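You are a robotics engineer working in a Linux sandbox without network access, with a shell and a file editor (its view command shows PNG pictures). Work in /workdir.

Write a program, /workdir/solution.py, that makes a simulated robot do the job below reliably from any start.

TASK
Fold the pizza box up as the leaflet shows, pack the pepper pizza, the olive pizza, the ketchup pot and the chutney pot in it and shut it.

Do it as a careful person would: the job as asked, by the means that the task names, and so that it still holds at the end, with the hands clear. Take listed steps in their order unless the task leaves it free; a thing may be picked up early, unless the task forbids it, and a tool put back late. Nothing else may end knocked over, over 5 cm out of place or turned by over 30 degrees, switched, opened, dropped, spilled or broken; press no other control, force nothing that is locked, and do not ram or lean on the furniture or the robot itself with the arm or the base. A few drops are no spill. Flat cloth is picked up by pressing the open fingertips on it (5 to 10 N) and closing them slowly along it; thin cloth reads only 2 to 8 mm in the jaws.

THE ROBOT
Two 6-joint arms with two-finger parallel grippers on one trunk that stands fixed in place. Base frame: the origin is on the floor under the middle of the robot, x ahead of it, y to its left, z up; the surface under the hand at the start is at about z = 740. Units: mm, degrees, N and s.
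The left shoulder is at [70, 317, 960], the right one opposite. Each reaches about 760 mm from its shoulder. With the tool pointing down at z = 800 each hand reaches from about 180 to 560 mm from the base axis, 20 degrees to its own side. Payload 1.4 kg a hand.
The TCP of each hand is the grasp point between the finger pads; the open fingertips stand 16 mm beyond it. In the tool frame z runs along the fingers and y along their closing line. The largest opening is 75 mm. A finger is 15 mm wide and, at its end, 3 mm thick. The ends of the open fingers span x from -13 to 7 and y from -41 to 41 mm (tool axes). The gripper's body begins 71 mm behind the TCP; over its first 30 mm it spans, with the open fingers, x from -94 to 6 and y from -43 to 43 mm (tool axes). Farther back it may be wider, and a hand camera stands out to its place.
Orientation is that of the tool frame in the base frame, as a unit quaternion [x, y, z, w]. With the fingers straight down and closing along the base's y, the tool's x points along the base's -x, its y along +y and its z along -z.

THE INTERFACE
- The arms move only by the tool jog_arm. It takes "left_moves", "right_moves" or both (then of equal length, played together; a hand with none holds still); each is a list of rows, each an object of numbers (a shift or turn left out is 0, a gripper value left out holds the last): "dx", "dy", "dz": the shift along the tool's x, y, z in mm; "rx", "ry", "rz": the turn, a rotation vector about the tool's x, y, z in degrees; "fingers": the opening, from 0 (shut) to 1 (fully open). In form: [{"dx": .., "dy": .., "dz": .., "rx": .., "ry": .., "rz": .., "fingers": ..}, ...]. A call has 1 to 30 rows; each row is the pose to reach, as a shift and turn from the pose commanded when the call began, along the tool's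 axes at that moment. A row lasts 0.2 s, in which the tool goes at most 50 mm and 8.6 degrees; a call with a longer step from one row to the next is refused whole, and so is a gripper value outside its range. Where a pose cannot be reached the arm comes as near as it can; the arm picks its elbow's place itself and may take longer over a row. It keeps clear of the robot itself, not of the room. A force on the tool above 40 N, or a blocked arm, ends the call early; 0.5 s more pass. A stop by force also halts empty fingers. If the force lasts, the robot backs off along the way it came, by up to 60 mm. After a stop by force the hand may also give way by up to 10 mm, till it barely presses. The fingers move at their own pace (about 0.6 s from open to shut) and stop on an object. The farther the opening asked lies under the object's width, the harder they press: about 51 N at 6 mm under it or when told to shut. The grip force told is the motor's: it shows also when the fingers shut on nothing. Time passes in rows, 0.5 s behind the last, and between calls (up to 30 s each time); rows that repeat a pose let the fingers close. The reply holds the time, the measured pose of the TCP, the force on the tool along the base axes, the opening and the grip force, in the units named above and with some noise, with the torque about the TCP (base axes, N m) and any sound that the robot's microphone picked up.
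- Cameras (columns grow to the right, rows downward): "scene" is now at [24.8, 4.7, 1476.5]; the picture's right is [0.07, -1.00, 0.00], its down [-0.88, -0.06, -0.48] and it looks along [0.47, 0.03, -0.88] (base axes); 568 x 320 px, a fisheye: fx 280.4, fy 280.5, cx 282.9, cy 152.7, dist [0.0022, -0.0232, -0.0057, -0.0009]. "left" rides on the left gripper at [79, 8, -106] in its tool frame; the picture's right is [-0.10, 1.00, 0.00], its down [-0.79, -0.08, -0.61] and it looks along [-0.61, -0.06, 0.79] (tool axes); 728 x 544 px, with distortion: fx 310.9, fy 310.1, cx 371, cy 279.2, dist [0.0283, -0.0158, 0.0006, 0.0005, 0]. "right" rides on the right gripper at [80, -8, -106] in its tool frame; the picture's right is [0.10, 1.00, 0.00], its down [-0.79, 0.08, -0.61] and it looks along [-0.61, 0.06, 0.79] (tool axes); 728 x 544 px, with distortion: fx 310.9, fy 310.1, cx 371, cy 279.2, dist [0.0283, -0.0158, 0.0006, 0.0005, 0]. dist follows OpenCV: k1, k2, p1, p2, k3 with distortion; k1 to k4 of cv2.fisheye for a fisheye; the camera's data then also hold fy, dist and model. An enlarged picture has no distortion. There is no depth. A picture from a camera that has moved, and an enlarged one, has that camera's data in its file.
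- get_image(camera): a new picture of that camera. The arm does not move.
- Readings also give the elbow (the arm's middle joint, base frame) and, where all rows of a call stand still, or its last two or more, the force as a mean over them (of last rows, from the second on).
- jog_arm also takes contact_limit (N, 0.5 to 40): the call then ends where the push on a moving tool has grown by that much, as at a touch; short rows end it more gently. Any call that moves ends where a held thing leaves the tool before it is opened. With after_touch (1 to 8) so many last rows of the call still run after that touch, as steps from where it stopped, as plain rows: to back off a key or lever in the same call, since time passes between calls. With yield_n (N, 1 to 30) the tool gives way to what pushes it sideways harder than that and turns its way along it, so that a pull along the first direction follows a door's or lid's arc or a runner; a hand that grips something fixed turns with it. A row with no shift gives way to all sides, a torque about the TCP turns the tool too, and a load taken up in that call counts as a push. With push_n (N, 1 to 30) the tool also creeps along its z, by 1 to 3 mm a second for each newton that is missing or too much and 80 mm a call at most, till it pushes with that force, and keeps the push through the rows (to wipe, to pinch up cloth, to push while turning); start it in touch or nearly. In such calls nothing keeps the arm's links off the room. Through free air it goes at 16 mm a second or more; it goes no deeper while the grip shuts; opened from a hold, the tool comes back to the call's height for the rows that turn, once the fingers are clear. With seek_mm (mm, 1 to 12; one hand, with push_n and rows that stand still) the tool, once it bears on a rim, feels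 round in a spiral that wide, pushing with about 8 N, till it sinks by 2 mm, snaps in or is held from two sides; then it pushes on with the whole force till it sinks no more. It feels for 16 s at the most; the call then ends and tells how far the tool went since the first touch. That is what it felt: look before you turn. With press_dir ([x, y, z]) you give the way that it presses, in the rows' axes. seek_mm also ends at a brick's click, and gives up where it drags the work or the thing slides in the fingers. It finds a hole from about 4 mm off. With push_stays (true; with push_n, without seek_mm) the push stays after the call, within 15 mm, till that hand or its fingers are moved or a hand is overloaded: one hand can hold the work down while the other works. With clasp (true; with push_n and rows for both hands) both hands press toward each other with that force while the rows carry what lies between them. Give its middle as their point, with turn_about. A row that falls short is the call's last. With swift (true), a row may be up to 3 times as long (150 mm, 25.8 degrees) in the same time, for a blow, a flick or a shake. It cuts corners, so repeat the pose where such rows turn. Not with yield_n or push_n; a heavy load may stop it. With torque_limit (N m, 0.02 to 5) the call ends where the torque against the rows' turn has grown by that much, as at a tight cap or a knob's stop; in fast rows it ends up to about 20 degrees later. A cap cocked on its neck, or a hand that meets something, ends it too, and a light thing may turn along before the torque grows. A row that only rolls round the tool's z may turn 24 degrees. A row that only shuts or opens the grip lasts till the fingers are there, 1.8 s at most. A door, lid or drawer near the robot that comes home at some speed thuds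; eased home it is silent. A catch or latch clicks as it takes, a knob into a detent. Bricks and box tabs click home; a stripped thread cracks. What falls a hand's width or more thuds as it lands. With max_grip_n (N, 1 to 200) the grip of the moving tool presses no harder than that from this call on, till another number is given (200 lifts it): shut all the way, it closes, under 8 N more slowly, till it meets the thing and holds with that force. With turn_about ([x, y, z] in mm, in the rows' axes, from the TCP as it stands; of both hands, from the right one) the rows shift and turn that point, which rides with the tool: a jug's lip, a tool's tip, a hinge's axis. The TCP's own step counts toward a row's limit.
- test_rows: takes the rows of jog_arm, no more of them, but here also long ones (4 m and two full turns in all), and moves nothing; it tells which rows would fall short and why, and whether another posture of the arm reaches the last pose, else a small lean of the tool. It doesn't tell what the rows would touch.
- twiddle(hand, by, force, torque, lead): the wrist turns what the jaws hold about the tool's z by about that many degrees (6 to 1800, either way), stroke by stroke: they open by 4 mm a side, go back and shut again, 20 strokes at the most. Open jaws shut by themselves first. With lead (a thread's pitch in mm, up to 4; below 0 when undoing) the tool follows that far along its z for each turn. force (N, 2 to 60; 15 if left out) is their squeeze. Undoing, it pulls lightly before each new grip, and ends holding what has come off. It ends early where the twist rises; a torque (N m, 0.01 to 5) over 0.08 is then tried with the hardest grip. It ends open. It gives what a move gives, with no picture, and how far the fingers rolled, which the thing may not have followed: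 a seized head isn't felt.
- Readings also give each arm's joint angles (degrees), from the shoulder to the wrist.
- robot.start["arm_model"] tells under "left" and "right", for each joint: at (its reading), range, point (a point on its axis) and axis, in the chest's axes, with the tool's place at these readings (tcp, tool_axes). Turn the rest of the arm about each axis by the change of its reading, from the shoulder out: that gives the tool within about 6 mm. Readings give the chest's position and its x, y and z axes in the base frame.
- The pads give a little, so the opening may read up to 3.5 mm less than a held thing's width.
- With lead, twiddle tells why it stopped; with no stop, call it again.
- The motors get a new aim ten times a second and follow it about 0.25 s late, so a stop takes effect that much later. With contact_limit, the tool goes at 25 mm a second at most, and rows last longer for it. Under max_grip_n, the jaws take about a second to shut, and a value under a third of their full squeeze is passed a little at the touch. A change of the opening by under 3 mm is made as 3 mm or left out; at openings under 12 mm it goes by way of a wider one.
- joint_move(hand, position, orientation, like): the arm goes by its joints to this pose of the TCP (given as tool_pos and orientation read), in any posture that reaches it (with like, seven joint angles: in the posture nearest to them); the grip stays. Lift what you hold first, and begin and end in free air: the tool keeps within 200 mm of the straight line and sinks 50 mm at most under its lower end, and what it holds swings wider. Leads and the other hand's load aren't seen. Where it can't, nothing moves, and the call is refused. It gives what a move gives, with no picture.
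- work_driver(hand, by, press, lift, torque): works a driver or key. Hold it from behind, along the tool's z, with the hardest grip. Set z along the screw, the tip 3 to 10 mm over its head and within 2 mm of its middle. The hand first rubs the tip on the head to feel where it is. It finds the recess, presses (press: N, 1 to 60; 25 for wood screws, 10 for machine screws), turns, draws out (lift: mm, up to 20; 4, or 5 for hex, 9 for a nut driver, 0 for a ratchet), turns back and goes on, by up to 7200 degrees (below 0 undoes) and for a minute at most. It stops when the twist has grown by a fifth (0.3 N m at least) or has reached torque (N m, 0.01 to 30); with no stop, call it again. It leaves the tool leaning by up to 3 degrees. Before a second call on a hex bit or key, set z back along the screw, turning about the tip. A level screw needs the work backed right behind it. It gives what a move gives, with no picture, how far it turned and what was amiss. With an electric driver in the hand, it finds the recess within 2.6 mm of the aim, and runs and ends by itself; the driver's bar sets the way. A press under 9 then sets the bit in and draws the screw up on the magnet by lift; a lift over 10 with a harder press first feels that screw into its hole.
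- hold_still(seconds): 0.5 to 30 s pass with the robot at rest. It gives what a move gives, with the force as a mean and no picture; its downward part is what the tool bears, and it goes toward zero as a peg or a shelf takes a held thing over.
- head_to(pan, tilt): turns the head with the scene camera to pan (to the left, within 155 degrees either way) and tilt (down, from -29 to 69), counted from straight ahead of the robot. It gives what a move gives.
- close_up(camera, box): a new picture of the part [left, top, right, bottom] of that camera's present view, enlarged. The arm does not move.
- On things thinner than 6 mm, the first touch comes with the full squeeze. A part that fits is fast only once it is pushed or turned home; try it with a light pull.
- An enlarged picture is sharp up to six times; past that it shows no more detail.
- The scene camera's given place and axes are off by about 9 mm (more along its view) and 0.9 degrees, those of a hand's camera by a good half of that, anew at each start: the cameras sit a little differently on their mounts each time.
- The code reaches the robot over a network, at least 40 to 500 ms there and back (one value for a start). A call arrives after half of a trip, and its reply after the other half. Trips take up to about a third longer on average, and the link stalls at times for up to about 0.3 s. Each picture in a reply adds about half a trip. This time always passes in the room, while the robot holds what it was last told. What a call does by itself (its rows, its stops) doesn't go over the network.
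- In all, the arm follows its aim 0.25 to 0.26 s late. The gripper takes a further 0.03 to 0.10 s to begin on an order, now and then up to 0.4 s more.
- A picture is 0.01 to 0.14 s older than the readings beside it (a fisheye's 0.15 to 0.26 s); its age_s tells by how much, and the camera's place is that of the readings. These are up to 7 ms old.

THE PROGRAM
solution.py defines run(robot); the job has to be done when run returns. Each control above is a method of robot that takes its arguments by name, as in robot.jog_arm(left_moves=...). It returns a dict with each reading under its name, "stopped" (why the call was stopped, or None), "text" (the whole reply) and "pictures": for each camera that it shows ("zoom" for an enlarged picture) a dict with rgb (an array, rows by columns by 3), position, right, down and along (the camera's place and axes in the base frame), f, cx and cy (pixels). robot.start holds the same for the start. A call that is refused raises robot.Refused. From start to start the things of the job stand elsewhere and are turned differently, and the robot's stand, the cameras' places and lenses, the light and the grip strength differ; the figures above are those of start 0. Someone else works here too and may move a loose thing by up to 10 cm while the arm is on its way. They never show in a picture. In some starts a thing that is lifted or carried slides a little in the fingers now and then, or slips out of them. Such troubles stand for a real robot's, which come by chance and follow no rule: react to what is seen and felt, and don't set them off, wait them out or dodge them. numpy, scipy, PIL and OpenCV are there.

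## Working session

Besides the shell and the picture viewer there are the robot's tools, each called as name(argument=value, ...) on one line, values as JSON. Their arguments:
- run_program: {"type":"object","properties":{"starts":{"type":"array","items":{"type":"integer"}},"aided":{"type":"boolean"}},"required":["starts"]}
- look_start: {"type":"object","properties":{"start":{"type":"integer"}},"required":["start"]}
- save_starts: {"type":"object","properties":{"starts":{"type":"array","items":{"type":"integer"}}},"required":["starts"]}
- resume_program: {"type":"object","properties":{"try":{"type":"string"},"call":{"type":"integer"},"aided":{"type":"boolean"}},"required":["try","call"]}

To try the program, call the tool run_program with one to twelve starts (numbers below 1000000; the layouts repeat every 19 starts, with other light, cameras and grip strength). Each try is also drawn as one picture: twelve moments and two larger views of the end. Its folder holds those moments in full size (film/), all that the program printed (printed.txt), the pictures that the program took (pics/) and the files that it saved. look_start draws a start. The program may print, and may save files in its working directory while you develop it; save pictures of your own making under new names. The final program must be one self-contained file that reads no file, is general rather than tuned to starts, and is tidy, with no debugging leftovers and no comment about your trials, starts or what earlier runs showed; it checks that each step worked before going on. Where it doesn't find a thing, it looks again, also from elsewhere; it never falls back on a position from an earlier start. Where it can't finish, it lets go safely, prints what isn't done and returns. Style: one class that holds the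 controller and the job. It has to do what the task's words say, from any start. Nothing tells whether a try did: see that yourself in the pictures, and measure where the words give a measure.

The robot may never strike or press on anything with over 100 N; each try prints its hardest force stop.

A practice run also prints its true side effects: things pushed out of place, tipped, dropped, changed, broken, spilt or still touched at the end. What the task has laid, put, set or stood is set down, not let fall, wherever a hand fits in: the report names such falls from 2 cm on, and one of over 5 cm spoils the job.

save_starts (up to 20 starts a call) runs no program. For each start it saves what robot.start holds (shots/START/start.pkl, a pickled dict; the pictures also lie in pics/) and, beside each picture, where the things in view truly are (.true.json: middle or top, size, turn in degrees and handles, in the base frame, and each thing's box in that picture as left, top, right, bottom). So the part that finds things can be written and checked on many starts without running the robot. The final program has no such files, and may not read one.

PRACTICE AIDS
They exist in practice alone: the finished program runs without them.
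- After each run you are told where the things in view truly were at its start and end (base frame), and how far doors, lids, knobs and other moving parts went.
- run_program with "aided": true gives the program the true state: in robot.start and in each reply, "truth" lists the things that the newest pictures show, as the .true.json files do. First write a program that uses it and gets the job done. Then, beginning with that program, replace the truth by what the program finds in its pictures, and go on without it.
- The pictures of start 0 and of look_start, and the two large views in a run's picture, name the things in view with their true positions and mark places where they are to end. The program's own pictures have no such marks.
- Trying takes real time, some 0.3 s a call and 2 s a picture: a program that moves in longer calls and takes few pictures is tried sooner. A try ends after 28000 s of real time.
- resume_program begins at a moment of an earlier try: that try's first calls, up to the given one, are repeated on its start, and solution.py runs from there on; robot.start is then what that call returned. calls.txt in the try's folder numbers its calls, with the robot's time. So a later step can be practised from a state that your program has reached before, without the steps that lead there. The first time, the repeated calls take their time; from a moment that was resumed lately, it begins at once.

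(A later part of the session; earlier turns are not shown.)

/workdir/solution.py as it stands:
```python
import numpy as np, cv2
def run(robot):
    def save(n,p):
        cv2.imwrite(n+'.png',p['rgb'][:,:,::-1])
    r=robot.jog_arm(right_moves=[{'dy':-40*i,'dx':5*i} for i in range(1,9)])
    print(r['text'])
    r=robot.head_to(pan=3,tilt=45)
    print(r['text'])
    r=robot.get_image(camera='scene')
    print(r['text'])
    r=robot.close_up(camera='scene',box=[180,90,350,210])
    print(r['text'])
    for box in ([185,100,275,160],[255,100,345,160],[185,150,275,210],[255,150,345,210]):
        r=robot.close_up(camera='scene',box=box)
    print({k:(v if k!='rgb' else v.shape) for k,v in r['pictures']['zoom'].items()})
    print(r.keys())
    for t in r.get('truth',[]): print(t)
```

```bash
cd /workdir; ls -R runs/002_start0 | head -60; cat runs/002_start0/calls.txt; head -90 runs/002_start0/printed.txt | cut -c1-400
```

```text
runs/002_start0:
calls.txt
film
film.png
pics
printed.txt
solution.py

runs/002_start0/film:
00_0s.png
01_0s.png
02_0s.png
03_4s.png
04_4s.png
05_4s.png
06_4s.png
07_4s.png
08_4s.png
09_5s.png
10_5s.png
11_5s.png

runs/002_start0/pics:
000_left.json
000_left.png
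000_right.json
000_right.png
000_scene.json
000_scene.png
003_scene.json
003_scene.png
004_zoom.json
004_zoom.png
005_zoom.json
005_zoom.png
006_zoom.json
006_zoom.png
007_zoom.json
007_zoom.png
008_zoom.json
008_zoom.png
1 2.2 s jog_arm
2 3.6 s head_to
3 3.8 s get_image
4 4.1 s close_up
5 4.3 s close_up
6 4.6 s close_up
7 4.9 s close_up
8 5.2 s close_up
time_s: 2.2
left_tool_pos: [157.0, 546.0, 1011.6]
left_orientation: [-0.004, 1.0, 0.003, 0.0]
left_contact_force: [0.6, 0.2, 0.3]
left_wrist_torque: [0.02, -0.01, 0.0]
left_grip_width: 75.1
left_gripper_force: 0.0
left_joint angles: [-60.1, 2.6, 0.0, 94.8, 82.3, 90.2, -59.6]
left_elbow: [76.0, 328.0, 1223.9]
right_tool_pos: [237.8, -310.2, 951.5]
right_orientation: [0.012, 1.0, 0.0, 0.002]
right_contact_force: [3.2, -0.7, 1.4]
right_wrist_torque: [0.0, -0.04, -0.06]
right_grip_width: 75.1
right_gripper_force: 0.0
right_joint angles: [-2.9, -10.8, 0.0, 120.8, 69.8, 90.0, -1.5]
right_elbow: [30.0, -298.0, 1218.8]
right joints allow a turn about the tool's z of: [130.0, -120.0]
chest position: [0.0, 0.1, 960.1]
chest axes: [[1.0, 0.0, 0.0], [0.0, 1.0, 0.0], [0.0, 0.0, 1.0]]
head pan, tilt: [3.7, 61.6]
time_s: 3.6
left_tool_pos: [157.0, 546.0, 1011.6]
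left_orientation: [-0.004, 1.0, 0.003, 0.0]
left_contact_force: [-0.2, 0.3, 0.5]
left_wrist_torque: [-0.03, -0.03, 0.0]
left_grip_width: 75.1
left_gripper_force: 0.0
left_joint angles: [-60.1, 2.6, 0.0, 94.8, 82.3, 90.2, -59.6]
left_elbow: [76.0, 328.0, 1223.9]
right_tool_pos: [237.2, -312.4, 951.7]
right_orientation: [-0.001, 1.0, 0.0, 0.002]
right_contact_force: [4.3, 0.3, 0.9]
right_wrist_torque: [-0.09, -0.04, -0.08]
right_grip_width: 75.1
right_gripper_force: 0.1
right_joint angles: [-3.2, -10.8, 0.0, 120.8, 69.9, 90.0, -3.3]
right_elbow: [30.0, -298.0, 1218.8]
chest position: [0.0, 0.1, 960.1]
chest axes: [[1.0, 0.0, 0.0], [0.0, 1.0, 0.0], [0.0, 0.0, 1.0]]
head pan, tilt: [3.0, 45.0]
taken
3.17 times; it has an f, cx and cy of its own
{'position': array([  44.3,    4.7, 1500. ]), 'right': array([ 0.0516, -0.9987,  0.    ]), 'down': array([-0.7064, -0.0365, -0.7069]), 'along': array([ 0.7059,  0.0365, -0.7073]), 'f': 1724.7, 'cx': 174.0, 'cy': 110.4, 'age_s': 0.197, 'rgb': (568, 568, 3)}
dict_keys(['stopped', 'text', '6.15 times; it has an f, cx and cy of its own', 'truth', 'pictures'])
{'name': 'pizza box', 'centre': [340.0, 123.0, 741.0], 'size': [203.0, 193.0, 3.0], 'yaw': -179.0, 'tilt': 0, 'foot_top_z': [740.0, 743.0]}
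{'name': 'pepper pizza', 'centre': [505.0, 614.0, 755.0], 'size': [114.0, 52.0, 22.0], 'yaw': -40.0, 'tilt': 0, 'foot_top_z': [744.0, 765.0]}
{'name': 'pizza box inside', 'top': [340.0, 122.0, 743.0], 'size': [176.0, 156.0], 'yaw': -179.0}
{'name': 'olive pizza', 'centre': [452.0, 547.0, 755.0], 'size': [114.0, 52.0, 22.0], 'yaw': -36.0, 'tilt': 0, 'foot_top_z': [744.0, 765.0]}
{'name': 'ketchup pot', 'centre': [355.0, 486.0, 760.0], 'size': [46.0, 46.0, 32.0], 'yaw': -38.0, 'tilt': 0, 'foot_top_z': [744.0, 776.0]}
{'name': 'chutney pot', 'centre': [415.0, 439.0, 760.0], 'size': [46.0, 46.0, 32.0], 'yaw': -38.0, 'tilt': 0, 'foot_top_z': [744.0, 776.0]}
{'name': 'pizza box lid flap', 'centre': [346.0, -227.0, 741.0], 'handles': [[346.0, -240.0, 741.0]], 'moves': 'turns', 'axis': [-1.0, -0.02, 0.0], 'pivot': [346.0, -206.0, 741.0], 'now': 0.0, 'shut_open': [90.0, 0.0]}
{'name': 'pizza box right lid wing', 'centre': [227.0, -121.0, 741.0], 'handles': [[213.0, -132.0, 741.0]], 'moves': 'turns', 'axis': [-0.02, 1.0, 0.0], 'pivot': [247.0, -117.0, 741.0], 'now': 0.0, 'shut_open': [90.0, 0.0]}
{'name': 'pizza box lid', 'centre': [344.0, -115.0, 741.0], 'moves': 'turns', 'axis': [-1.0, -0.02, 0.0], 'pivot': [342.0, -23.0, 741.0], 'now': 0.0, 'shut_open': [90.0, 0.0]}
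{'name': 'pizza box left lid wing', 'centre': [461.0, -116.0, 741.0], 'handles': [[475.0, -127.0, 741.0]], 'moves': 'turns', 'axis': [0.02, -1.0, 0.0], 'pivot': [441.0, -113.0, 741.0], 'now': 0.0, 'shut_open': [90.0, 0.0]}
{'name': 'pizza box right back ear', 'centre': [215.0, 0.0, 741.0], 'handles': [[220.0, -22.0, 741.0]], 'moves': 'turns', 'axis': [-1.0, -0.02, 0.0], 'pivot': [214.0, 28.0, 741.0], 'now': 0.0, 'shut_open': [90.0, 0.0]}
{'name': 'serving tray', 'centre': [441.0, 533.0, 747.0], 'size': [150.0, 300.0, 14.0], 'yaw': -38.0, 'tilt': 0, 'foot_top_z': [740.0, 754.0]}
{'name': 'pizza box back wall', 'centre': [342.0, 1.0, 741.0], 'moves': 'turns', 'axis': [-1.0, -0.02, 0.0], 'pivot': [341.0, 27.0, 741.0], 'now': -0.0, 'shut_open': [90.0, 0.0]}
{'name': 'pizza box inner wall', 'centre': [336.0, 301.0, 741.0], 'handles': [[336.0, 318.0, 741.0]], 'moves': 'turns', 'axis': [1.0, 0.02, 0.0], 'pivot': [337.0, 277.0, 741.0], 'now': 0.0, 'shut_open': [90.0, 0.0]}
{'name': 'pizza box right front ear', 'centre': [211.0, 243.0, 741.0], 'handles': [[215.0, 266.0, 741.0]], 'moves': 'turns', 'axis': [1.0, 0.02, 0.0], 'pivot': [211.0, 214.0, 741.0], 'now': -0.0, 'shut_open': [90.0, 0.0]}
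{'name': 'pizza box wall top', 'centre': [337.0, 273.0, 741.0], 'moves': 'turns', 'axis': [1.0, 0.02, 0.0], 'pivot': [337.0, 270.0, 741.0], 'now': -0.0, 'shut_open': [90.0, 0.0]}
```

View /workdir/runs/002_start0/film.png

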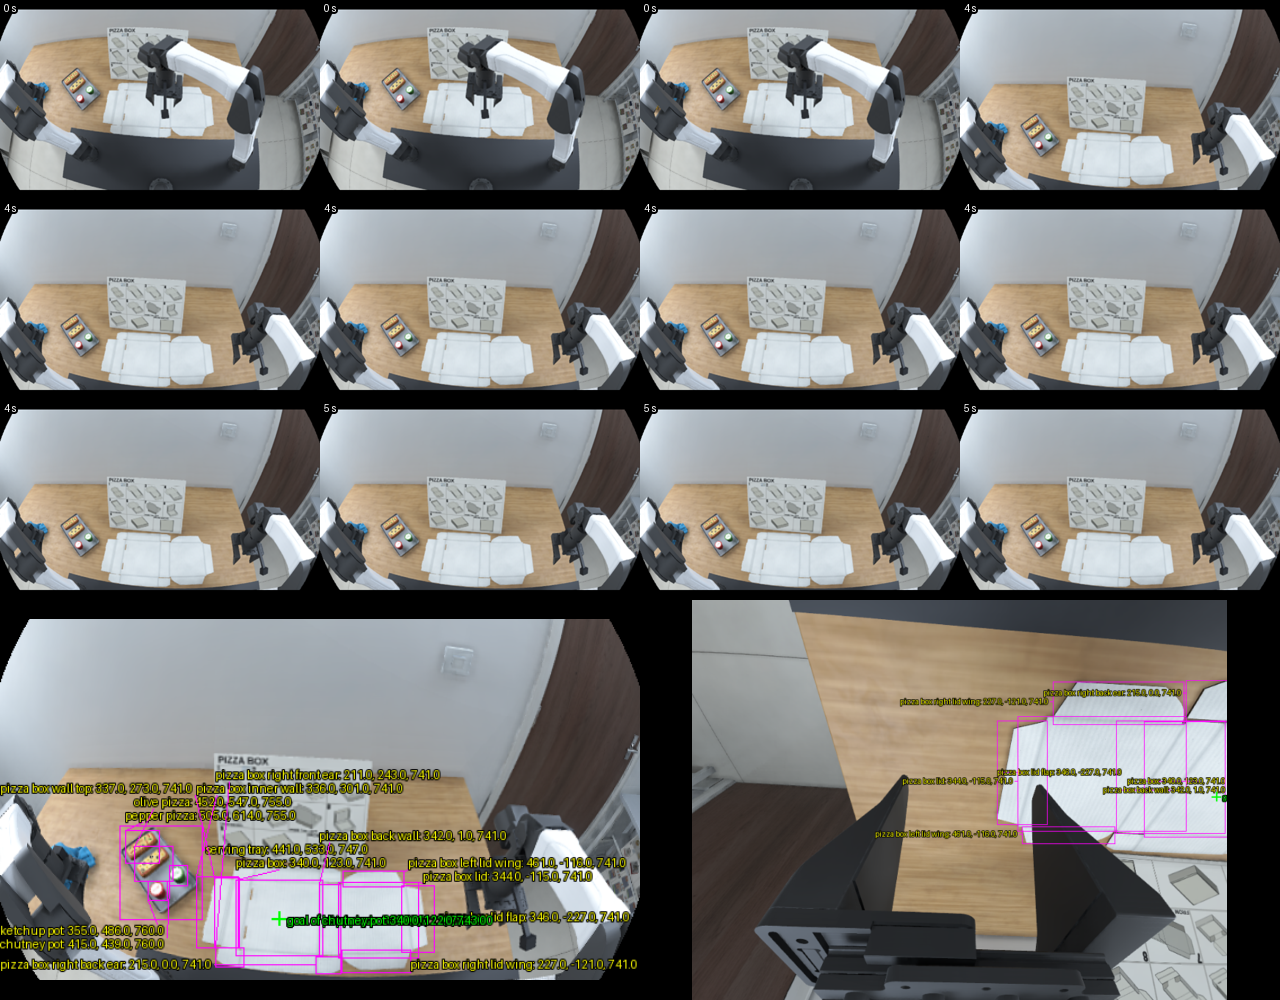

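```bash
cd /workdir; python3 -c "
import cv2,numpy as np
ims=[cv2.imread(f'runs/002_start0/pics/00{i}_zoom.png') for i in (5,6,7,8)]
print([i.shape for i in ims])
a=np.vstack([np.hstack(ims[:2]),np.hstack(ims[2:])])
cv2.imwrite('tmp/a.png',a)
"
```

```text
[(568, 568, 3), (568, 568, 3), (568, 568, 3), (568, 568, 3)]
```

View /workdir/tmp/a.png

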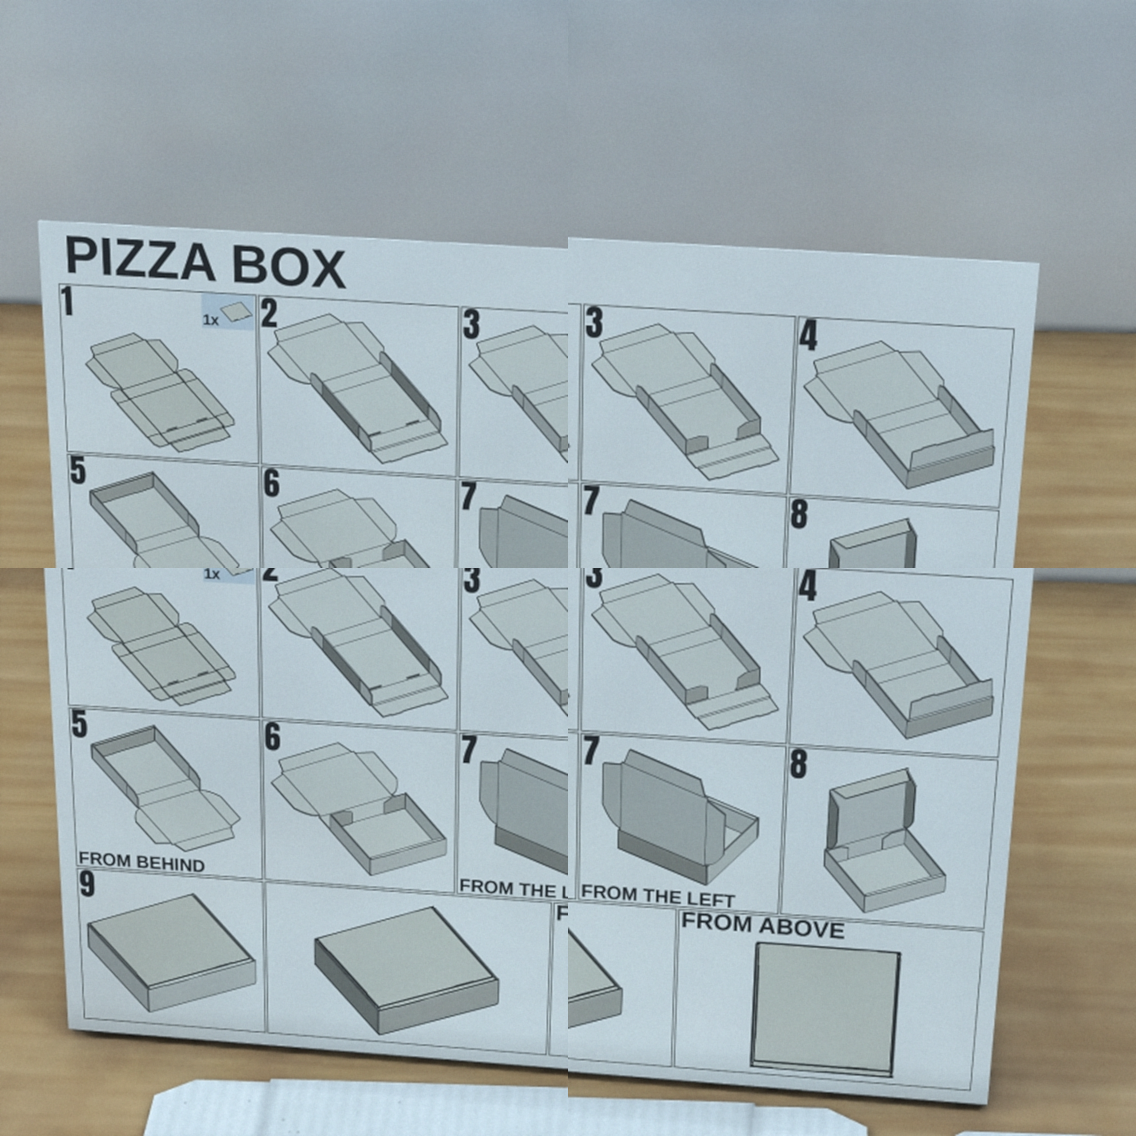

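```bash
cd /workdir; mkdir -p dev; cat > dev/lib0.py <<'E'
import numpy as np, cv2, pickle, time
from scipy.spatial.transform import Rotation as Rot
np.set_printoptions(precision=2,suppress=True,linewidth=200)
def rv(v): return Rot.from_rotvec(np.radians(v)).as_matrix()
def vr(R): return np.degrees(Rot.from_matrix(R).as_rotvec())
DOWN=np.diag([-1.,1,-1])
def Rz(a): return rv([0,0,a])
def Rx(a): return rv([a,0,0])
def Ry(a): return rv([0,a,0])
class B:
    def __init__(s,robot):
        s.r=robot; s.last=robot.start; s.cmd={}; s.log=[]; s.T={}
        s.note(robot.start)
        if 'left_tool_pos' in robot.start:
            for h in ('left','right'): s.cmd[h]=s.meas(h)
    def note(s,r):
        if 'left_tool_pos' in r: s.last=r
        for t in r.get('truth',[]) or []: s.T[t['name']]=t
        return r
    def meas(s,h):
        return np.array(s.last[h+'_tool_pos'],float),Rot.from_quat(s.last[h+'_orientation']).as_matrix()
    def rows(s,h,ps,f=None):
        p0,R0=s.cmd[h]; out=[]
        for p,R in ps:
            d=R0.T@(p-p0); w=vr(R0.T@R)
            row=dict(dx=d[0],dy=d[1],dz=d[2],rx=w[0],ry=w[1],rz=w[2])
            row={k:float(v) for k,v in row.items()}
            if f is not None: row['fingers']=float(f)
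            out.append(row)
        return out
    def line(s,a,b,step=30,ang=7):
        (p0,R0),(p1,R1)=a,b; w=vr(R0.T@R1)
        n=int(max(1,np.ceil(np.linalg.norm(p1-p0)/step),np.ceil(np.linalg.norm(w)/ang)))
        return [(p0+(p1-p0)*i/n,R0@rv(w*i/n)) for i in range(1,n+1)]
    def path(s,h,ps,f=None,**kw):
        for i in range(0,len(ps),30):
            c=ps[i:i+30]
            r=s.note(s.r.jog_arm(**{h+'_moves':s.rows(h,c,f)},**kw))
            if r['stopped']:
                print('STOP',h,r['stopped']); s.cmd[h]=s.meas(h); return r
            s.cmd[h]=c[-1]
        return r
    def go(s,h,p,R=None,f=None,step=30,ang=7,hold=0,**kw):
        if R is None: R=s.cmd[h][1]
        ps=s.line(s.cmd[h],(np.array(p,float),R),step,ang)
        return s.path(h,ps+[ps[-1]]*hold,f,**kw)
    def show(s,h,tag=''):
        p,R=s.meas(h); cp,cR=s.cmd[h]
        print(tag,h,'t',s.last['time_s'],'p',p,'dp',p-cp,'dR',vr(R@cR.T),'F',s.last[h+'_contact_force'],'w',s.last[h+'_grip_width'],'q',s.last[h+'_joint angles'])
    def pic(s,c):
        r=s.note(s.r.get_image(camera=c)); return r['pictures'][c]
    def zoom(s,c,box):
        r=s.note(s.r.close_up(camera=c,box=[int(v) for v in box])); return r['pictures']['zoom']
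    def head(s,pan,tilt): return s.note(s.r.head_to(pan=pan,tilt=tilt))
def proj(pic,P):
    P=np.atleast_2d(np.array(P,float)); R=np.array([pic['right'],pic['down'],pic['along']])
    c=(P-np.array(pic['position']))@R.T
    x,y=c[:,0]/c[:,2],c[:,1]/c[:,2]; k=pic.get('dist')
    if pic.get('model')=='fisheye':
        r=np.hypot(x,y)+1e-12; t=np.arctan2(np.hypot(c[:,0],c[:,1]),c[:,2]); td=t*(1+k[0]*t**2+k[1]*t**4+k[2]*t**6+k[3]*t**8)
        n=np.hypot(c[:,0],c[:,1])+1e-12; x,y=c[:,0]/n*td,c[:,1]/n*td
    elif k is not None:
        r2=x*x+y*y; g=1+k[0]*r2+k[1]*r2**2+k[4]*r2**3
        x,y=x*g+2*k[2]*x*y+k[3]*(r2+2*x*x),y*g+k[2]*(r2+2*y*y)+2*k[3]*x*y
    return np.stack([pic['f']*x+pic['cx'],pic.get('fy',pic['f'])*y+pic['cy']],1)
E
cat > dev/e1.py <<'E'
def run(robot):
    b=B(robot); t0=time.time()
    r=b.go('right',[240,-420,960],DOWN); b.show('right'); print(r.keys(), r['pictures'].keys())
    b.head(3,65)
    p=b.pic('scene'); print(time.time()-t0)
    for y in (290,170,50,-70,-190):
        for x in (265,415):
            u=proj(p,[x,y,741])[0]
            b.zoom('scene',[u[0]-40,u[1]-40,u[0]+40,u[1]+40])
    print(time.time()-t0)
    b.head(5,50)
    p=b.pic('scene')
    # gripper seen from the other hand
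    b.go('right',[330,-20,900],Rz(90)@DOWN); b.show('right')
    b.go('left',[330,230,880],Rz(-90)@DOWN@Ry(25)); b.show('left')
    b.pic('left'); b.pic('right'); b.pic('scene')
    b.go('right',[330,-20,900],Rz(0)@DOWN,f=0); b.show('right')
    b.pic('left'); b.pic('right');  b.pic('scene')
    print(time.time()-t0)
E
cat > mk.sh <<'E'
#!/bin/bash
cat "$@" > /workdir/solution.py
E
chmod +x mk.sh; ./mk.sh dev/lib0.py dev/e1.py; pip list 2>/dev/null | head -50; which gcc g++ cc
```

```text
which: no gcc in (/usr/local/sbin:/usr/local/bin:/usr/sbin:/usr/bin:/sbin:/bin)
which: no g++ in (/usr/local/sbin:/usr/local/bin:/usr/sbin:/usr/bin:/sbin:/bin)
which: no cc in (/usr/local/sbin:/usr/local/bin:/usr/sbin:/usr/bin:/sbin:/bin)
```

run_program(starts=[0], aided=true)

```text
start 0: the program ran to its end; ended at 19 s after 24 calls; force stops 0; side effects: none; picture: runs/003_start0/film.png
truly, at the start (base frame, mm): pizza box middle [340.0, 123.0, 741.0], turned -179.0 degrees; pepper pizza middle [505.0, 614.0, 755.0], turned -40.0 degrees; pizza box inside top [340.0, 122.0, 743.0], turned -179.0 degrees; olive pizza middle [452.0, 547.0, 755.0], turned -36.0 degrees; ketchup pot middle [355.0, 486.0, 760.0], turned -38.0 degrees; chutney pot middle [415.0, 439.0, 760.0], turned -38.0 degrees; pizza box right back ear middle [215.0, 0.0, 741.0], turned to 0.0 degrees (shut 90.0, open 0.0); pizza box back wall middle [342.0, 1.0, 741.0], turned to -0.0 degrees (shut 90.0, open 0.0); pizza box right side middle [213.0, 121.0, 741.0], turned to 0.0 degrees (shut 90.0, open 0.0); pizza box right lid wing middle [227.0, -121.0, 741.0], turned to 0.0 degrees (shut 90.0, open 0.0); pizza box lid middle [344.0, -115.0, 741.0], turned to 0.0 degrees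 (shut 90.0, open 0.0); pizza box left back ear middle [468.0, 4.0, 741.0], turned to 0.0 degrees (shut 90.0, open 0.0); pizza box left side middle [466.0, 126.0, 741.0], turned to 0.0 degrees (shut 90.0, open 0.0); pizza box left lid wing middle [461.0, -116.0, 741.0], turned to 0.0 degrees (shut 90.0, open 0.0); pizza box right front ear middle [211.0, 243.0, 741.0], turned to -0.0 degrees (shut 90.0, open 0.0); pizza box front wall middle [337.0, 245.0, 741.0], turned to -0.0 degrees (shut 90.0, open 0.0)
truly, at the end (base frame, mm): pizza box middle [340.0, 123.0, 741.0], turned -179.0 degrees; pizza box inside top [340.0, 122.0, 743.0], turned -179.0 degrees; olive pizza middle [452.0, 547.0, 755.0], turned -36.0 degrees; ketchup pot middle [355.0, 486.0, 760.0], turned -38.0 degrees; chutney pot middle [415.0, 439.0, 760.0], turned -38.0 degrees; pizza box back wall middle [342.0, 1.0, 741.0], turned to -0.0 degrees (shut 90.0, open 0.0); pizza box wall top middle [337.0, 273.0, 741.0], turned to -0.0 degrees (shut 90.0, open 0.0); pizza box front wall middle [337.0, 245.0, 741.0], turned to -0.0 degrees (shut 90.0, open 0.0); pizza box inner wall middle [336.0, 301.0, 741.0], turned to 0.0 degrees (shut 90.0, open 0.0); pizza box lid middle [344.0, -115.0, 741.0], turned to 0.0 degrees (shut 90.0, open 0.0); pizza box right front ear middle [211.0, 243.0, 741.0], turned to -0.0 degrees (shut 90.0, open 0.0); pizza box right back ear middle [215.0, 0.0, 741.0], turned to 0.0 degrees (shut 90.0, open 0.0); pizza box right lid wing middle [227.0, -121.0, 741.0], turned to 0.0 degrees (shut 90.0, open 0.0); pizza box left back ear middle [468.0, 4.0, 741.0], turned to 0.0 degrees (shut 90.0, open 0.0); pizza box left front ear middle [464.0, 248.0, 741.0], turned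 to -0.0 degrees (shut 90.0, open 0.0); pizza box left lid wing middle [461.0, -116.0, 741.0], turned to 0.0 degrees (shut 90.0, open 0.0)
truly, parts that move: pizza box right back ear turns from 90 (shut) to 0 (open) degrees: 0 at the start, 0 to 0 on the way, 0 at the end; pizza box back wall turns from 90 (shut) to 0 (open) degrees: -0 at the start, -0 to -0 on the way, -0 at the end; pizza box right side turns from 90 (shut) to 0 (open) degrees: 0 at the start, 0 to 0 on the way, 0 at the end; pizza box right lid wing turns from 90 (shut) to 0 (open) degrees: 0 at the start, 0 to 0 on the way, 0 at the end; pizza box lid turns from 90 (shut) to 0 (open) degrees: 0 at the start, 0 to 0 on the way, 0 at the end; pizza box left back ear turns from 90 (shut) to 0 (open) degrees: 0 at the start, 0 to 0 on the way, 0 at the end; pizza box left side turns from 90 (shut) to 0 (open) degrees: 0 at the start, 0 to 0 on the way, 0 at the end; pizza box left lid wing turns from 90 (shut) to 0 (open) degrees: 0 at the start, 0 to 0 on the way, 0 at the end
 right t 3.6 p [ 236.2 -419.7  959.8] dp [-3.8  0.3 -0.2] dR [-0.23  0.34 -1.6 ] F [-5.1, 2.0, -2.5] w 75.1 q [-28.5, -4.1, 0.0, 113.2, 71.1, 90.4, -26.9]
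dict_keys(['stopped', 'text', 'time_s', 'left_tool_pos', 'left_orientation', 'left_contact_force', 'left_wrist_torque', 'left_grip_width', 'left_gripper_force', 'left_joint angles', 'left_elbow', 'right_tool_pos', 'right_orientation', 'right_contact_force', 'right_wrist_torque', 'right_grip_width', 'right_gripper_force', 'right_joint angles', 'right_elbow', "right joints allow a turn about the tool's z of", 'chest position', 'chest axes', 'head pan, tilt', 'truth', 'pictures']) dict_keys([])
3.9846572875976562
12.059911966323853
 right t 13.0 p [329.5 -16.5 901.4] dp [-0.5  3.5  1.4] dR [ 1.13 -0.32 -1.3 ] F [-4.8, -5.7, -1.6] w 75.1 q [50.3, 34.8, 0.0, 76.8, 67.3, 89.6, -38.4]
 left t 16.3 p [304.9 270.4 896.3] dp [-25.1  40.4  16.3] dR [-2.93 -2.05 11.86] F [-5.0, 3.3, 0.1] w 75.1 q [26.6, 13.7, 0.0, 116.0, 63.1, 108.1, -49.1]
 right t 18.5 p [327.9 -20.1 902.1] dp [-2.1 -0.1  2.1] dR [ 0.38  0.13 89.19] F [3.3, 2.9, 2.3] w 0.0 q [50.2, 35.0, 0.0, 76.5, 68.6, 89.7, -39.0]
24.4161536693573
```

```bash
cd /workdir; ls runs; cat runs/003_start0/calls.txt | tr '\n' ';'; ls runs/003_start0/pics/*.png
```

```text
002_start0
003_start0
1 3.6 s jog_arm;2 4.9 s head_to;3 5.0 s get_image;4 5.3 s close_up;5 5.6 s close_up;6 5.9 s close_up;7 6.2 s close_up;8 6.4 s close_up;9 6.7 s close_up;10 7.0 s close_up;11 7.3 s close_up;12 7.5 s close_up;13 7.8 s close_up;14 9.3 s head_to;15 9.4 s get_image;16 13.0 s jog_arm;17 16.3 s jog_arm;18 16.5 s get_image;19 16.8 s get_image;20 17.1 s get_image;21 18.5 s jog_arm;22 18.7 s get_image;23 19.0 s get_image;24 19.3 s get_image;runs/003_start0/pics/000_left.png
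runs/003_start0/pics/000_right.png
runs/003_start0/pics/000_scene.png
runs/003_start0/pics/003_scene.png
runs/003_start0/pics/004_zoom.png
runs/003_start0/pics/005_zoom.png
runs/003_start0/pics/006_zoom.png
runs/003_start0/pics/007_zoom.png
runs/003_start0/pics/008_zoom.png
runs/003_start0/pics/009_zoom.png
runs/003_start0/pics/010_zoom.png
runs/003_start0/pics/011_zoom.png
runs/003_start0/pics/012_zoom.png
runs/003_start0/pics/013_zoom.png
runs/003_start0/pics/015_scene.png
runs/003_start0/pics/019_left.png
runs/003_start0/pics/020_right.png
runs/003_start0/pics/021_scene.png
runs/003_start0/pics/023_left.png
runs/003_start0/pics/024_right.png
runs/003_start0/pics/025_scene.png
```

```bash
cd /workdir; cat > dev/util.py <<'E'
import sys; sys.path.insert(0,'/workdir/dev')
from lib0 import *
import json,glob
def load(fn):
    p=json.load(open(fn.replace('.png','.json')))
    p={k:(np.array(v) if isinstance(v,list) else v) for k,v in p.items()}
    p['rgb']=cv2.imread(fn)[:,:,::-1].copy(); return p
def sheet(fns,cols,out='/workdir/tmp/a.png',w=None,crop=None):
    ims=[]
    for f in fns:
        i=cv2.imread(f) if isinstance(f,str) else f
        if crop: i=i[crop[1]:crop[3],crop[0]:crop[2]]
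        if w: i=cv2.resize(i,(w,int(i.shape[0]*w/i.shape[1])),interpolation=cv2.INTER_AREA)
        i=i.copy()
        if isinstance(f,str): cv2.putText(i,f.split('/')[-1][:-4],(4,16),0,.5,(0,255,255),1)
        ims.append(i)
    H=max(i.shape[0] for i in ims); W=max(i.shape[1] for i in ims)
    rows=(len(ims)+cols-1)//cols; a=np.zeros((rows*H,cols*W,3),np.uint8)
    for k,i in enumerate(ims): a[k//cols*H:k//cols*H+i.shape[0],k%cols*W:k%cols*W+i.shape[1]]=i
    cv2.imwrite(out,a)
E
cat > tmp/m.py <<'E'
from util import *
s=0.4
X,Y=np.meshgrid(np.arange(360,-280,-s),np.arange(520,160,-s))
P=np.stack([Y.ravel(),X.ravel(),np.full(X.size,743.)],1)
acc=np.zeros(X.shape+(3,)); ws=np.zeros(X.shape)
for i in range(4,14):
    p=load(f'runs/003_start0/pics/{i:03d}_zoom.png')
    u=proj(p,P).reshape(X.shape+(2,)).astype(np.float32)
    im=cv2.remap(p['rgb'],u[...,0],u[...,1],cv2.INTER_LINEAR)
    w=np.clip(np.minimum(np.minimum(u[...,0],566-u[...,0]),np.minimum(u[...,1],566-u[...,1])),0,None)**2
    acc+=im*w[...,None]; ws+=w
out=(acc/(ws[...,None]+1e-6)).astype(np.uint8)
cv2.imwrite('tmp/blank.png',out[:,:,::-1])
sheet([f'runs/003_start0/pics/{n}.png' for n in ('019_left','020_right','021_scene','023_left','024_right','025_scene')],3,w=600)
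E
PYTHONPATH=dev python3 tmp/m.py
```

```text
Traceback (most recent call last):
  File "/workdir/tmp/m.py", line 1, in <module>
    from util import *
  File "/workdir/dev/util.py", line 2, in <module>
    from lib0 import *
  File "/workdir/dev/lib0.py", line 1, in <module>
    import numpy as np, cv2, pickle, time
ModuleNotFoundError: No module named 'cv2'
```

View /workdir/tmp/blank.png

```text
The path /workdir/tmp/blank.png does not exist. Please provide a valid path.
```

View /workdir/tmp/a.png

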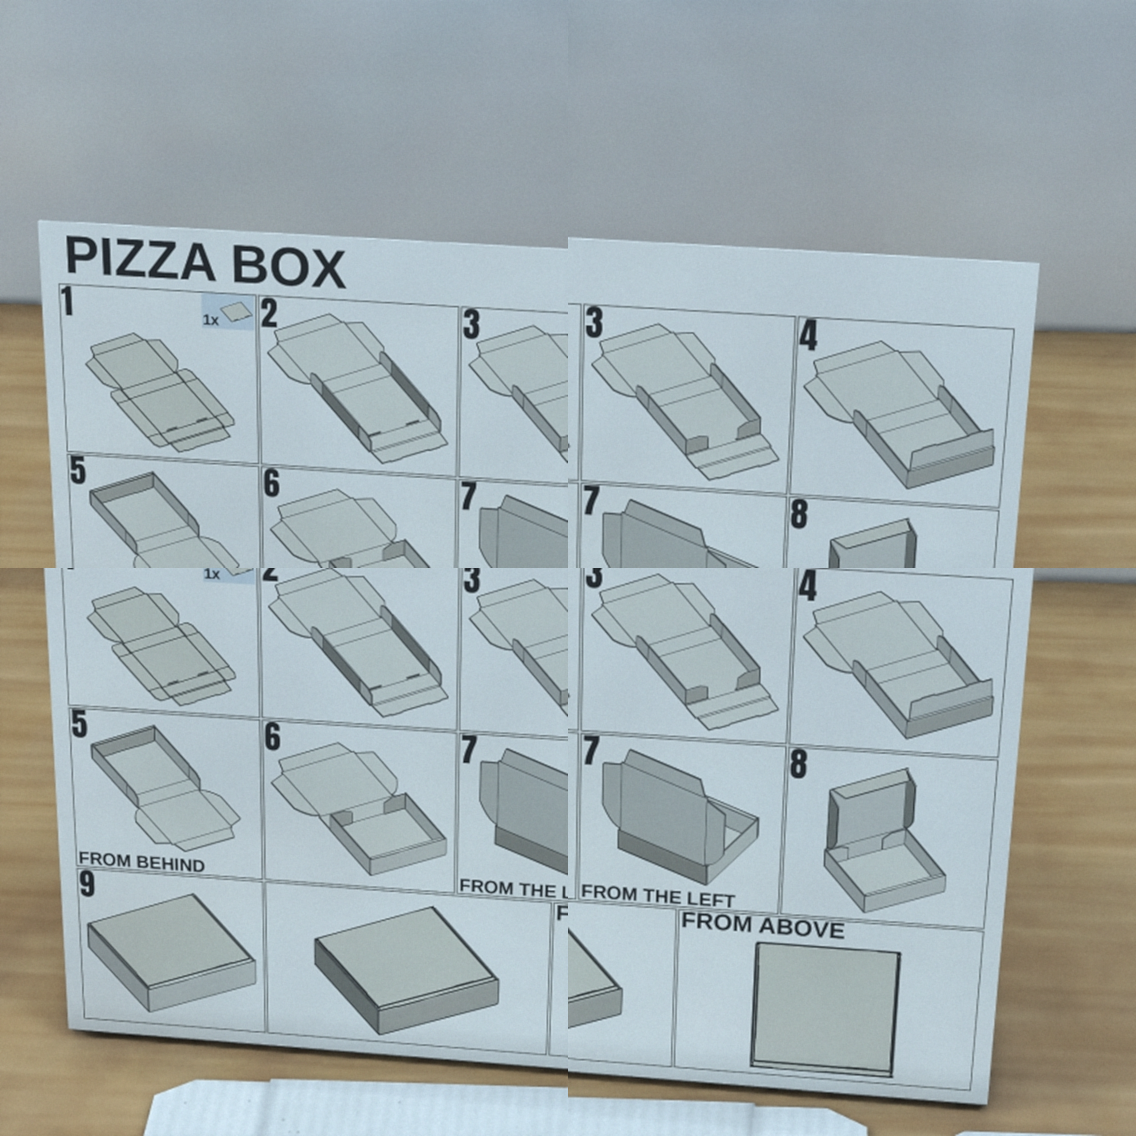

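```bash
cd /workdir; cp dev/util.py tmp/util.py; python3 tmp/m.py
```

```text
(no output)
```

View /workdir/tmp/blank.png

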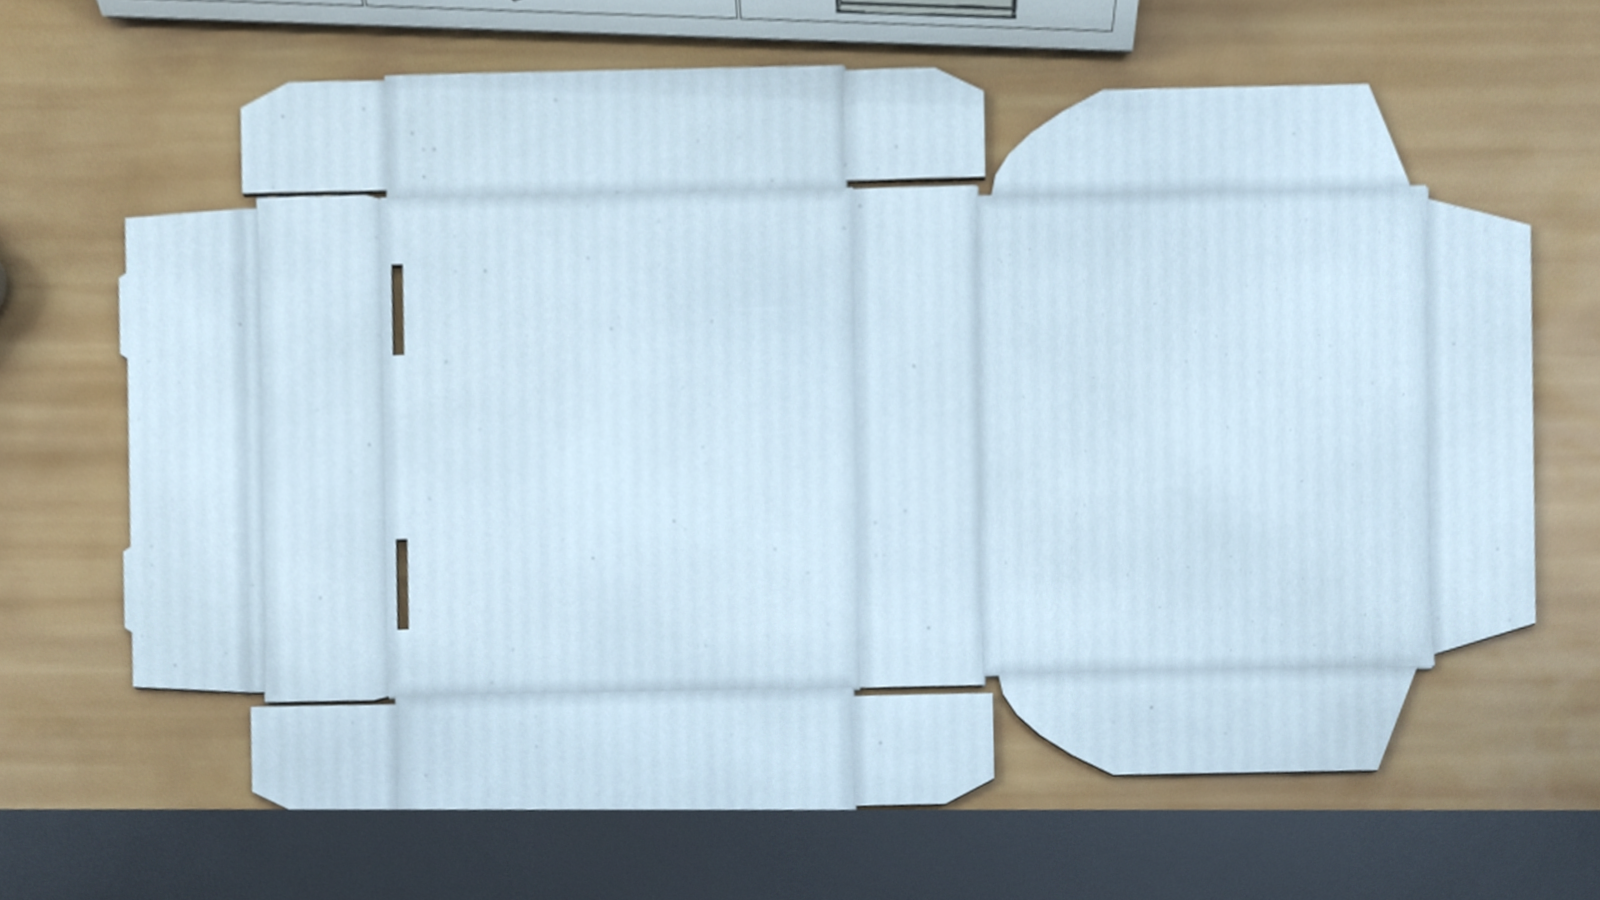

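View /workdir/tmp/a.png

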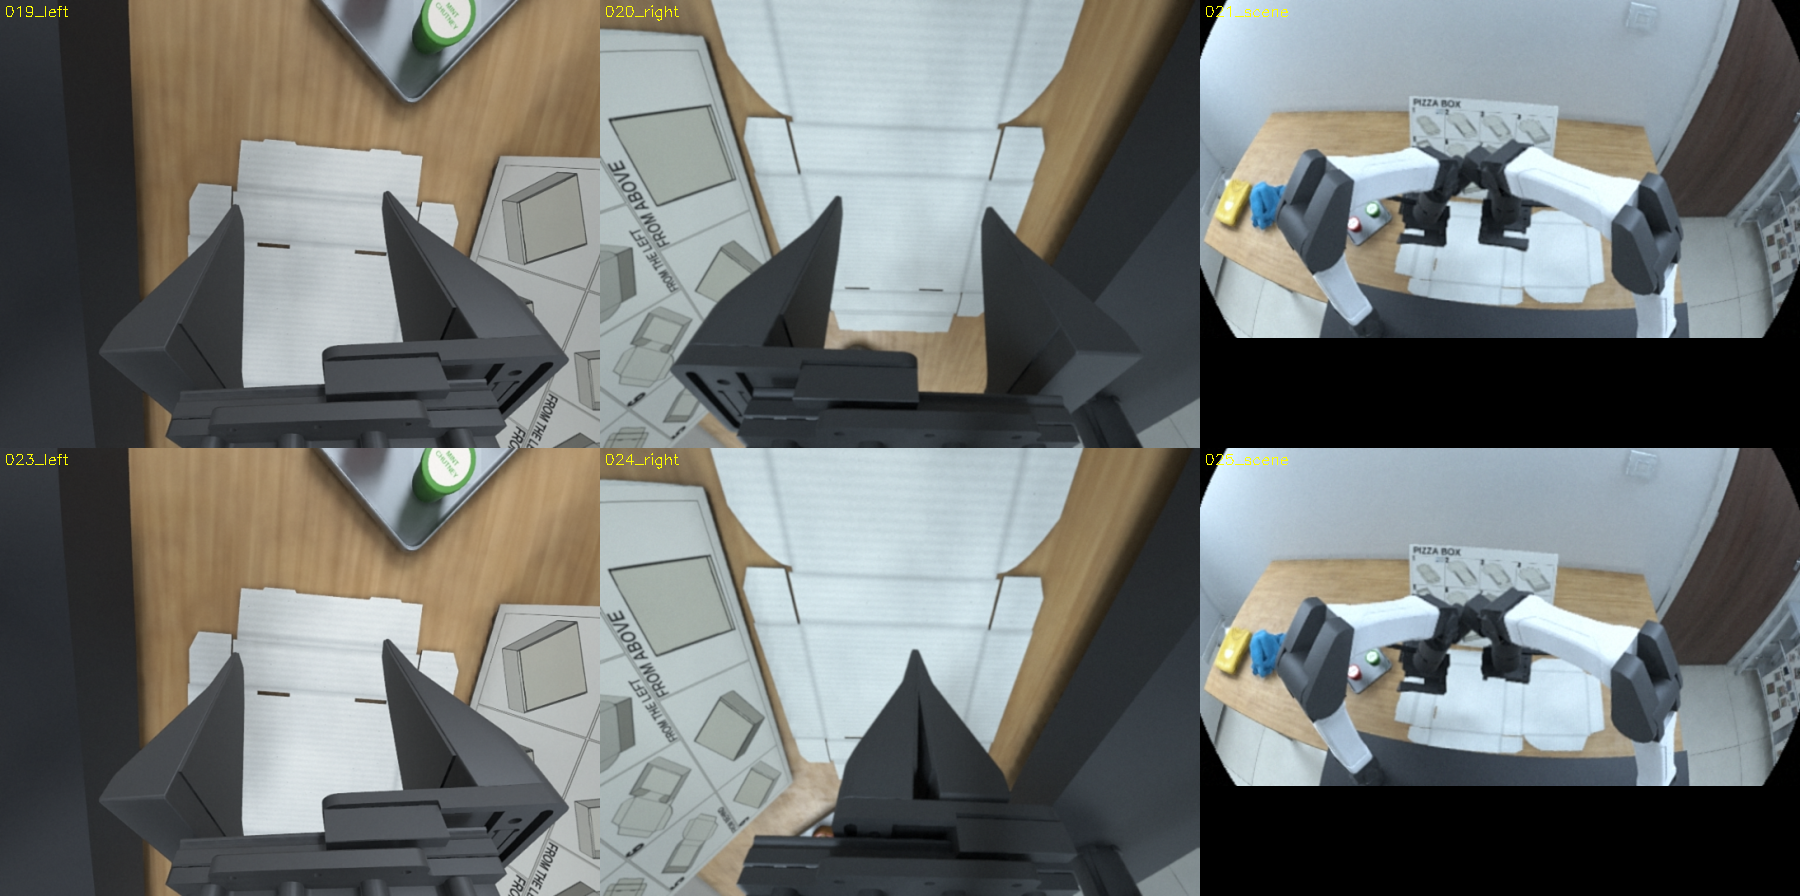

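```bash
cd /workdir; rm tmp/util.py; ln -s ../dev/util.py tmp/util.py
cat >> dev/lib0.py <<'E'
def frame(z,y):
    z=np.array(z,float); z/=np.linalg.norm(z); y=np.array(y,float); y-=z*(y@z); y/=np.linalg.norm(y)
    return np.stack([np.cross(y,z),y,z],1)
E
cat > dev/e2.py <<'E'
def run(robot):
    b=B(robot)
    b.go('right',[300,-100,1000],DOWN)
    b.head(0,60)
    def look(P,n):
        p=b.pic('scene'); u=proj(p,P)[0]; z=b.zoom('scene',[u[0]-n,u[1]-n,u[0]+n,u[1]+n])
    for R,f in ((frame([0,1,0],[1,0,-0.0]),1),(frame([0,1,0],[1,0,-0.0]),0),(frame([0,1,0],[0.5,0,-0.87]),0)):
        if R[2,0]<-0.3: R=R@Rz(180)
        t=robot.test_rows(right_moves=b.rows('right',[(np.array([330,60,1000.]),R)])); print(t['text'])
        q=Rot.from_matrix(R).as_quat()
        try:
            r=b.note(robot.joint_move(hand='right',position=[330,60,1000],orientation=q.tolist())); print(r['text'][:200])
        except Exception as e: print(e); continue
        b.cmd['right']=(np.array([330,60,1000.]),R)
        b.go('right',[330,60,1000],R,f=f,hold=4); b.show('right')
        look([330,-40,1000],80); look([330,50,1000],30)
E
./mk.sh dev/lib0.py dev/e2.py
```

```text
(no output)
```

run_program(starts=[0])

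```text
start 0: the program ran to its end; ended at 9 s after 13 calls; force stops 0; side effects: none; picture: runs/004_start0/film.png
truly, at the start (base frame, mm): pizza box middle [340.0, 123.0, 741.0], turned -179.0 degrees; pepper pizza middle [505.0, 614.0, 755.0], turned -40.0 degrees; pizza box inside top [340.0, 122.0, 743.0], turned -179.0 degrees; olive pizza middle [452.0, 547.0, 755.0], turned -36.0 degrees; ketchup pot middle [355.0, 486.0, 760.0], turned -38.0 degrees; chutney pot middle [415.0, 439.0, 760.0], turned -38.0 degrees; pizza box right back ear middle [215.0, 0.0, 741.0], turned to 0.0 degrees (shut 90.0, open 0.0); pizza box back wall middle [342.0, 1.0, 741.0], turned to -0.0 degrees (shut 90.0, open 0.0); pizza box right side middle [213.0, 121.0, 741.0], turned to 0.0 degrees (shut 90.0, open 0.0); pizza box right lid wing middle [227.0, -121.0, 741.0], turned to 0.0 degrees (shut 90.0, open 0.0); pizza box lid middle [344.0, -115.0, 741.0], turned to 0.0 degrees (shut 90.0, open 0.0); pizza box left back ear middle [468.0, 4.0, 741.0], turned to 0.0 degrees (shut 90.0, open 0.0); pizza box left side middle [466.0, 126.0, 741.0], turned to 0.0 degrees (shut 90.0, open 0.0); pizza box left lid wing middle [461.0, -116.0, 741.0], turned to 0.0 degrees (shut 90.0, open 0.0); pizza box right front ear middle [211.0, 243.0, 741.0], turned to -0.0 degrees (shut 90.0, open 0.0); pizza box front wall middle [337.0, 245.0, 741.0], turned to -0.0 degrees (shut 90.0, open 0.0)
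truly, at the end (base frame, mm): pizza box middle [340.0, 123.0, 741.0], turned -179.0 degrees; pepper pizza middle [505.0, 614.0, 755.0], turned -40.0 degrees; pizza box inside top [340.0, 122.0, 743.0], turned -179.0 degrees; olive pizza middle [452.0, 547.0, 755.0], turned -36.0 degrees; ketchup pot middle [355.0, 486.0, 760.0], turned -38.0 degrees; chutney pot middle [415.0, 439.0, 760.0], turned -38.0 degrees; pizza box back wall middle [342.0, 1.0, 741.0], turned to -0.0 degrees (shut 90.0, open 0.0); pizza box right back ear middle [215.0, 0.0, 741.0], turned to 0.0 degrees (shut 90.0, open 0.0); pizza box right side middle [213.0, 121.0, 741.0], turned to 0.0 degrees (shut 90.0, open 0.0); pizza box left back ear middle [468.0, 4.0, 741.0], turned to 0.0 degrees (shut 90.0, open 0.0); pizza box left side middle [466.0, 126.0, 741.0], turned to 0.0 degrees (shut 90.0, open 0.0); pizza box lid middle [344.0, -115.0, 741.0], turned to 0.0 degrees (shut 90.0, open 0.0); pizza box front wall middle [337.0, 245.0, 741.0], turned to -0.0 degrees (shut 90.0, open 0.0); box leaflet middle [601.0, 121.0, 873.0], turned -92.0 degrees; pizza box right lid wing middle [227.0, -121.0, 741.0], turned to 0.0 degrees (shut 90.0, open 0.0); pizza box wall top middle [337.0, 273.0, 741.0], turned to -0.0 degrees (shut 90.0, open 0.0)
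truly, parts that move: pizza box right back ear turns from 90 (shut) to 0 (open) degrees: 0 at the start, 0 to 0 on the way, 0 at the end; pizza box back wall turns from 90 (shut) to 0 (open) degrees: -0 at the start, -0 to -0 on the way, -0 at the end; pizza box right side turns from 90 (shut) to 0 (open) degrees: 0 at the start, 0 to 0 on the way, 0 at the end; pizza box right lid wing turns from 90 (shut) to 0 (open) degrees: 0 at the start, 0 to 0 on the way, 0 at the end; pizza box lid turns from 90 (shut) to 0 (open) degrees: 0 at the start, 0 to 0 on the way, 0 at the end; pizza box left back ear turns from 90 (shut) to 0 (open) degrees: 0 at the start, 0 to 0 on the way, 0 at the end; pizza box left side turns from 90 (shut) to 0 (open) degrees: 0 at the start, 0 to 0 on the way, 0 at the end; pizza box left lid wing turns from 90 (shut) to 0 (open) degrees: 0 at the start, 0 to 0 on the way, 0 at the end
right hand would fall short: row 1 (row 1: joint 6 at its end (1 is at the shoulder); short by 36.0 mm and 26.0 degrees; no clear posture reaches the last pose from here; it does with the tool turned by [-21.0, 0.0, 21.0] degrees about the base axes)
it found no way there; nothing moved
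right hand would fall short: row 1 (row 1: joint 6 at its end (1 is at the shoulder); short by 36.0 mm and 26.0 degrees; no clear posture reaches the last pose from here; it does with the tool turned by [-21.0, 0.0, 21.0] degrees about the base axes)
it found no way there; nothing moved
right hand would fall short: row 1 (row 1: joint 4 at its end (1 is at the shoulder); short by 150.0 mm and 146.0 degrees; no clear posture reaches the last pose from here)
time_s: 5.8
left_tool_pos: [157.0, 546.0, 1011.6]
left_orientation: [-0.004, 1.0, 0.003, 0.0]
left_contact_force: [0.0, 0.1, 0.1]
left_wrist_torque: [0.01, -0.02, -0.01]
left_grip_width: 75.1
left_gri
 right t 7.9 p [ 331.2   59.3 1000. ] dp [ 1.2 -0.7  0. ] dR [ 1.04  1.15 -0.14] F [1.2, 2.8, -5.4] w 0.0 q [39.8, 23.0, 0.0, 146.1, -80.7, 40.0, -117.5]
```

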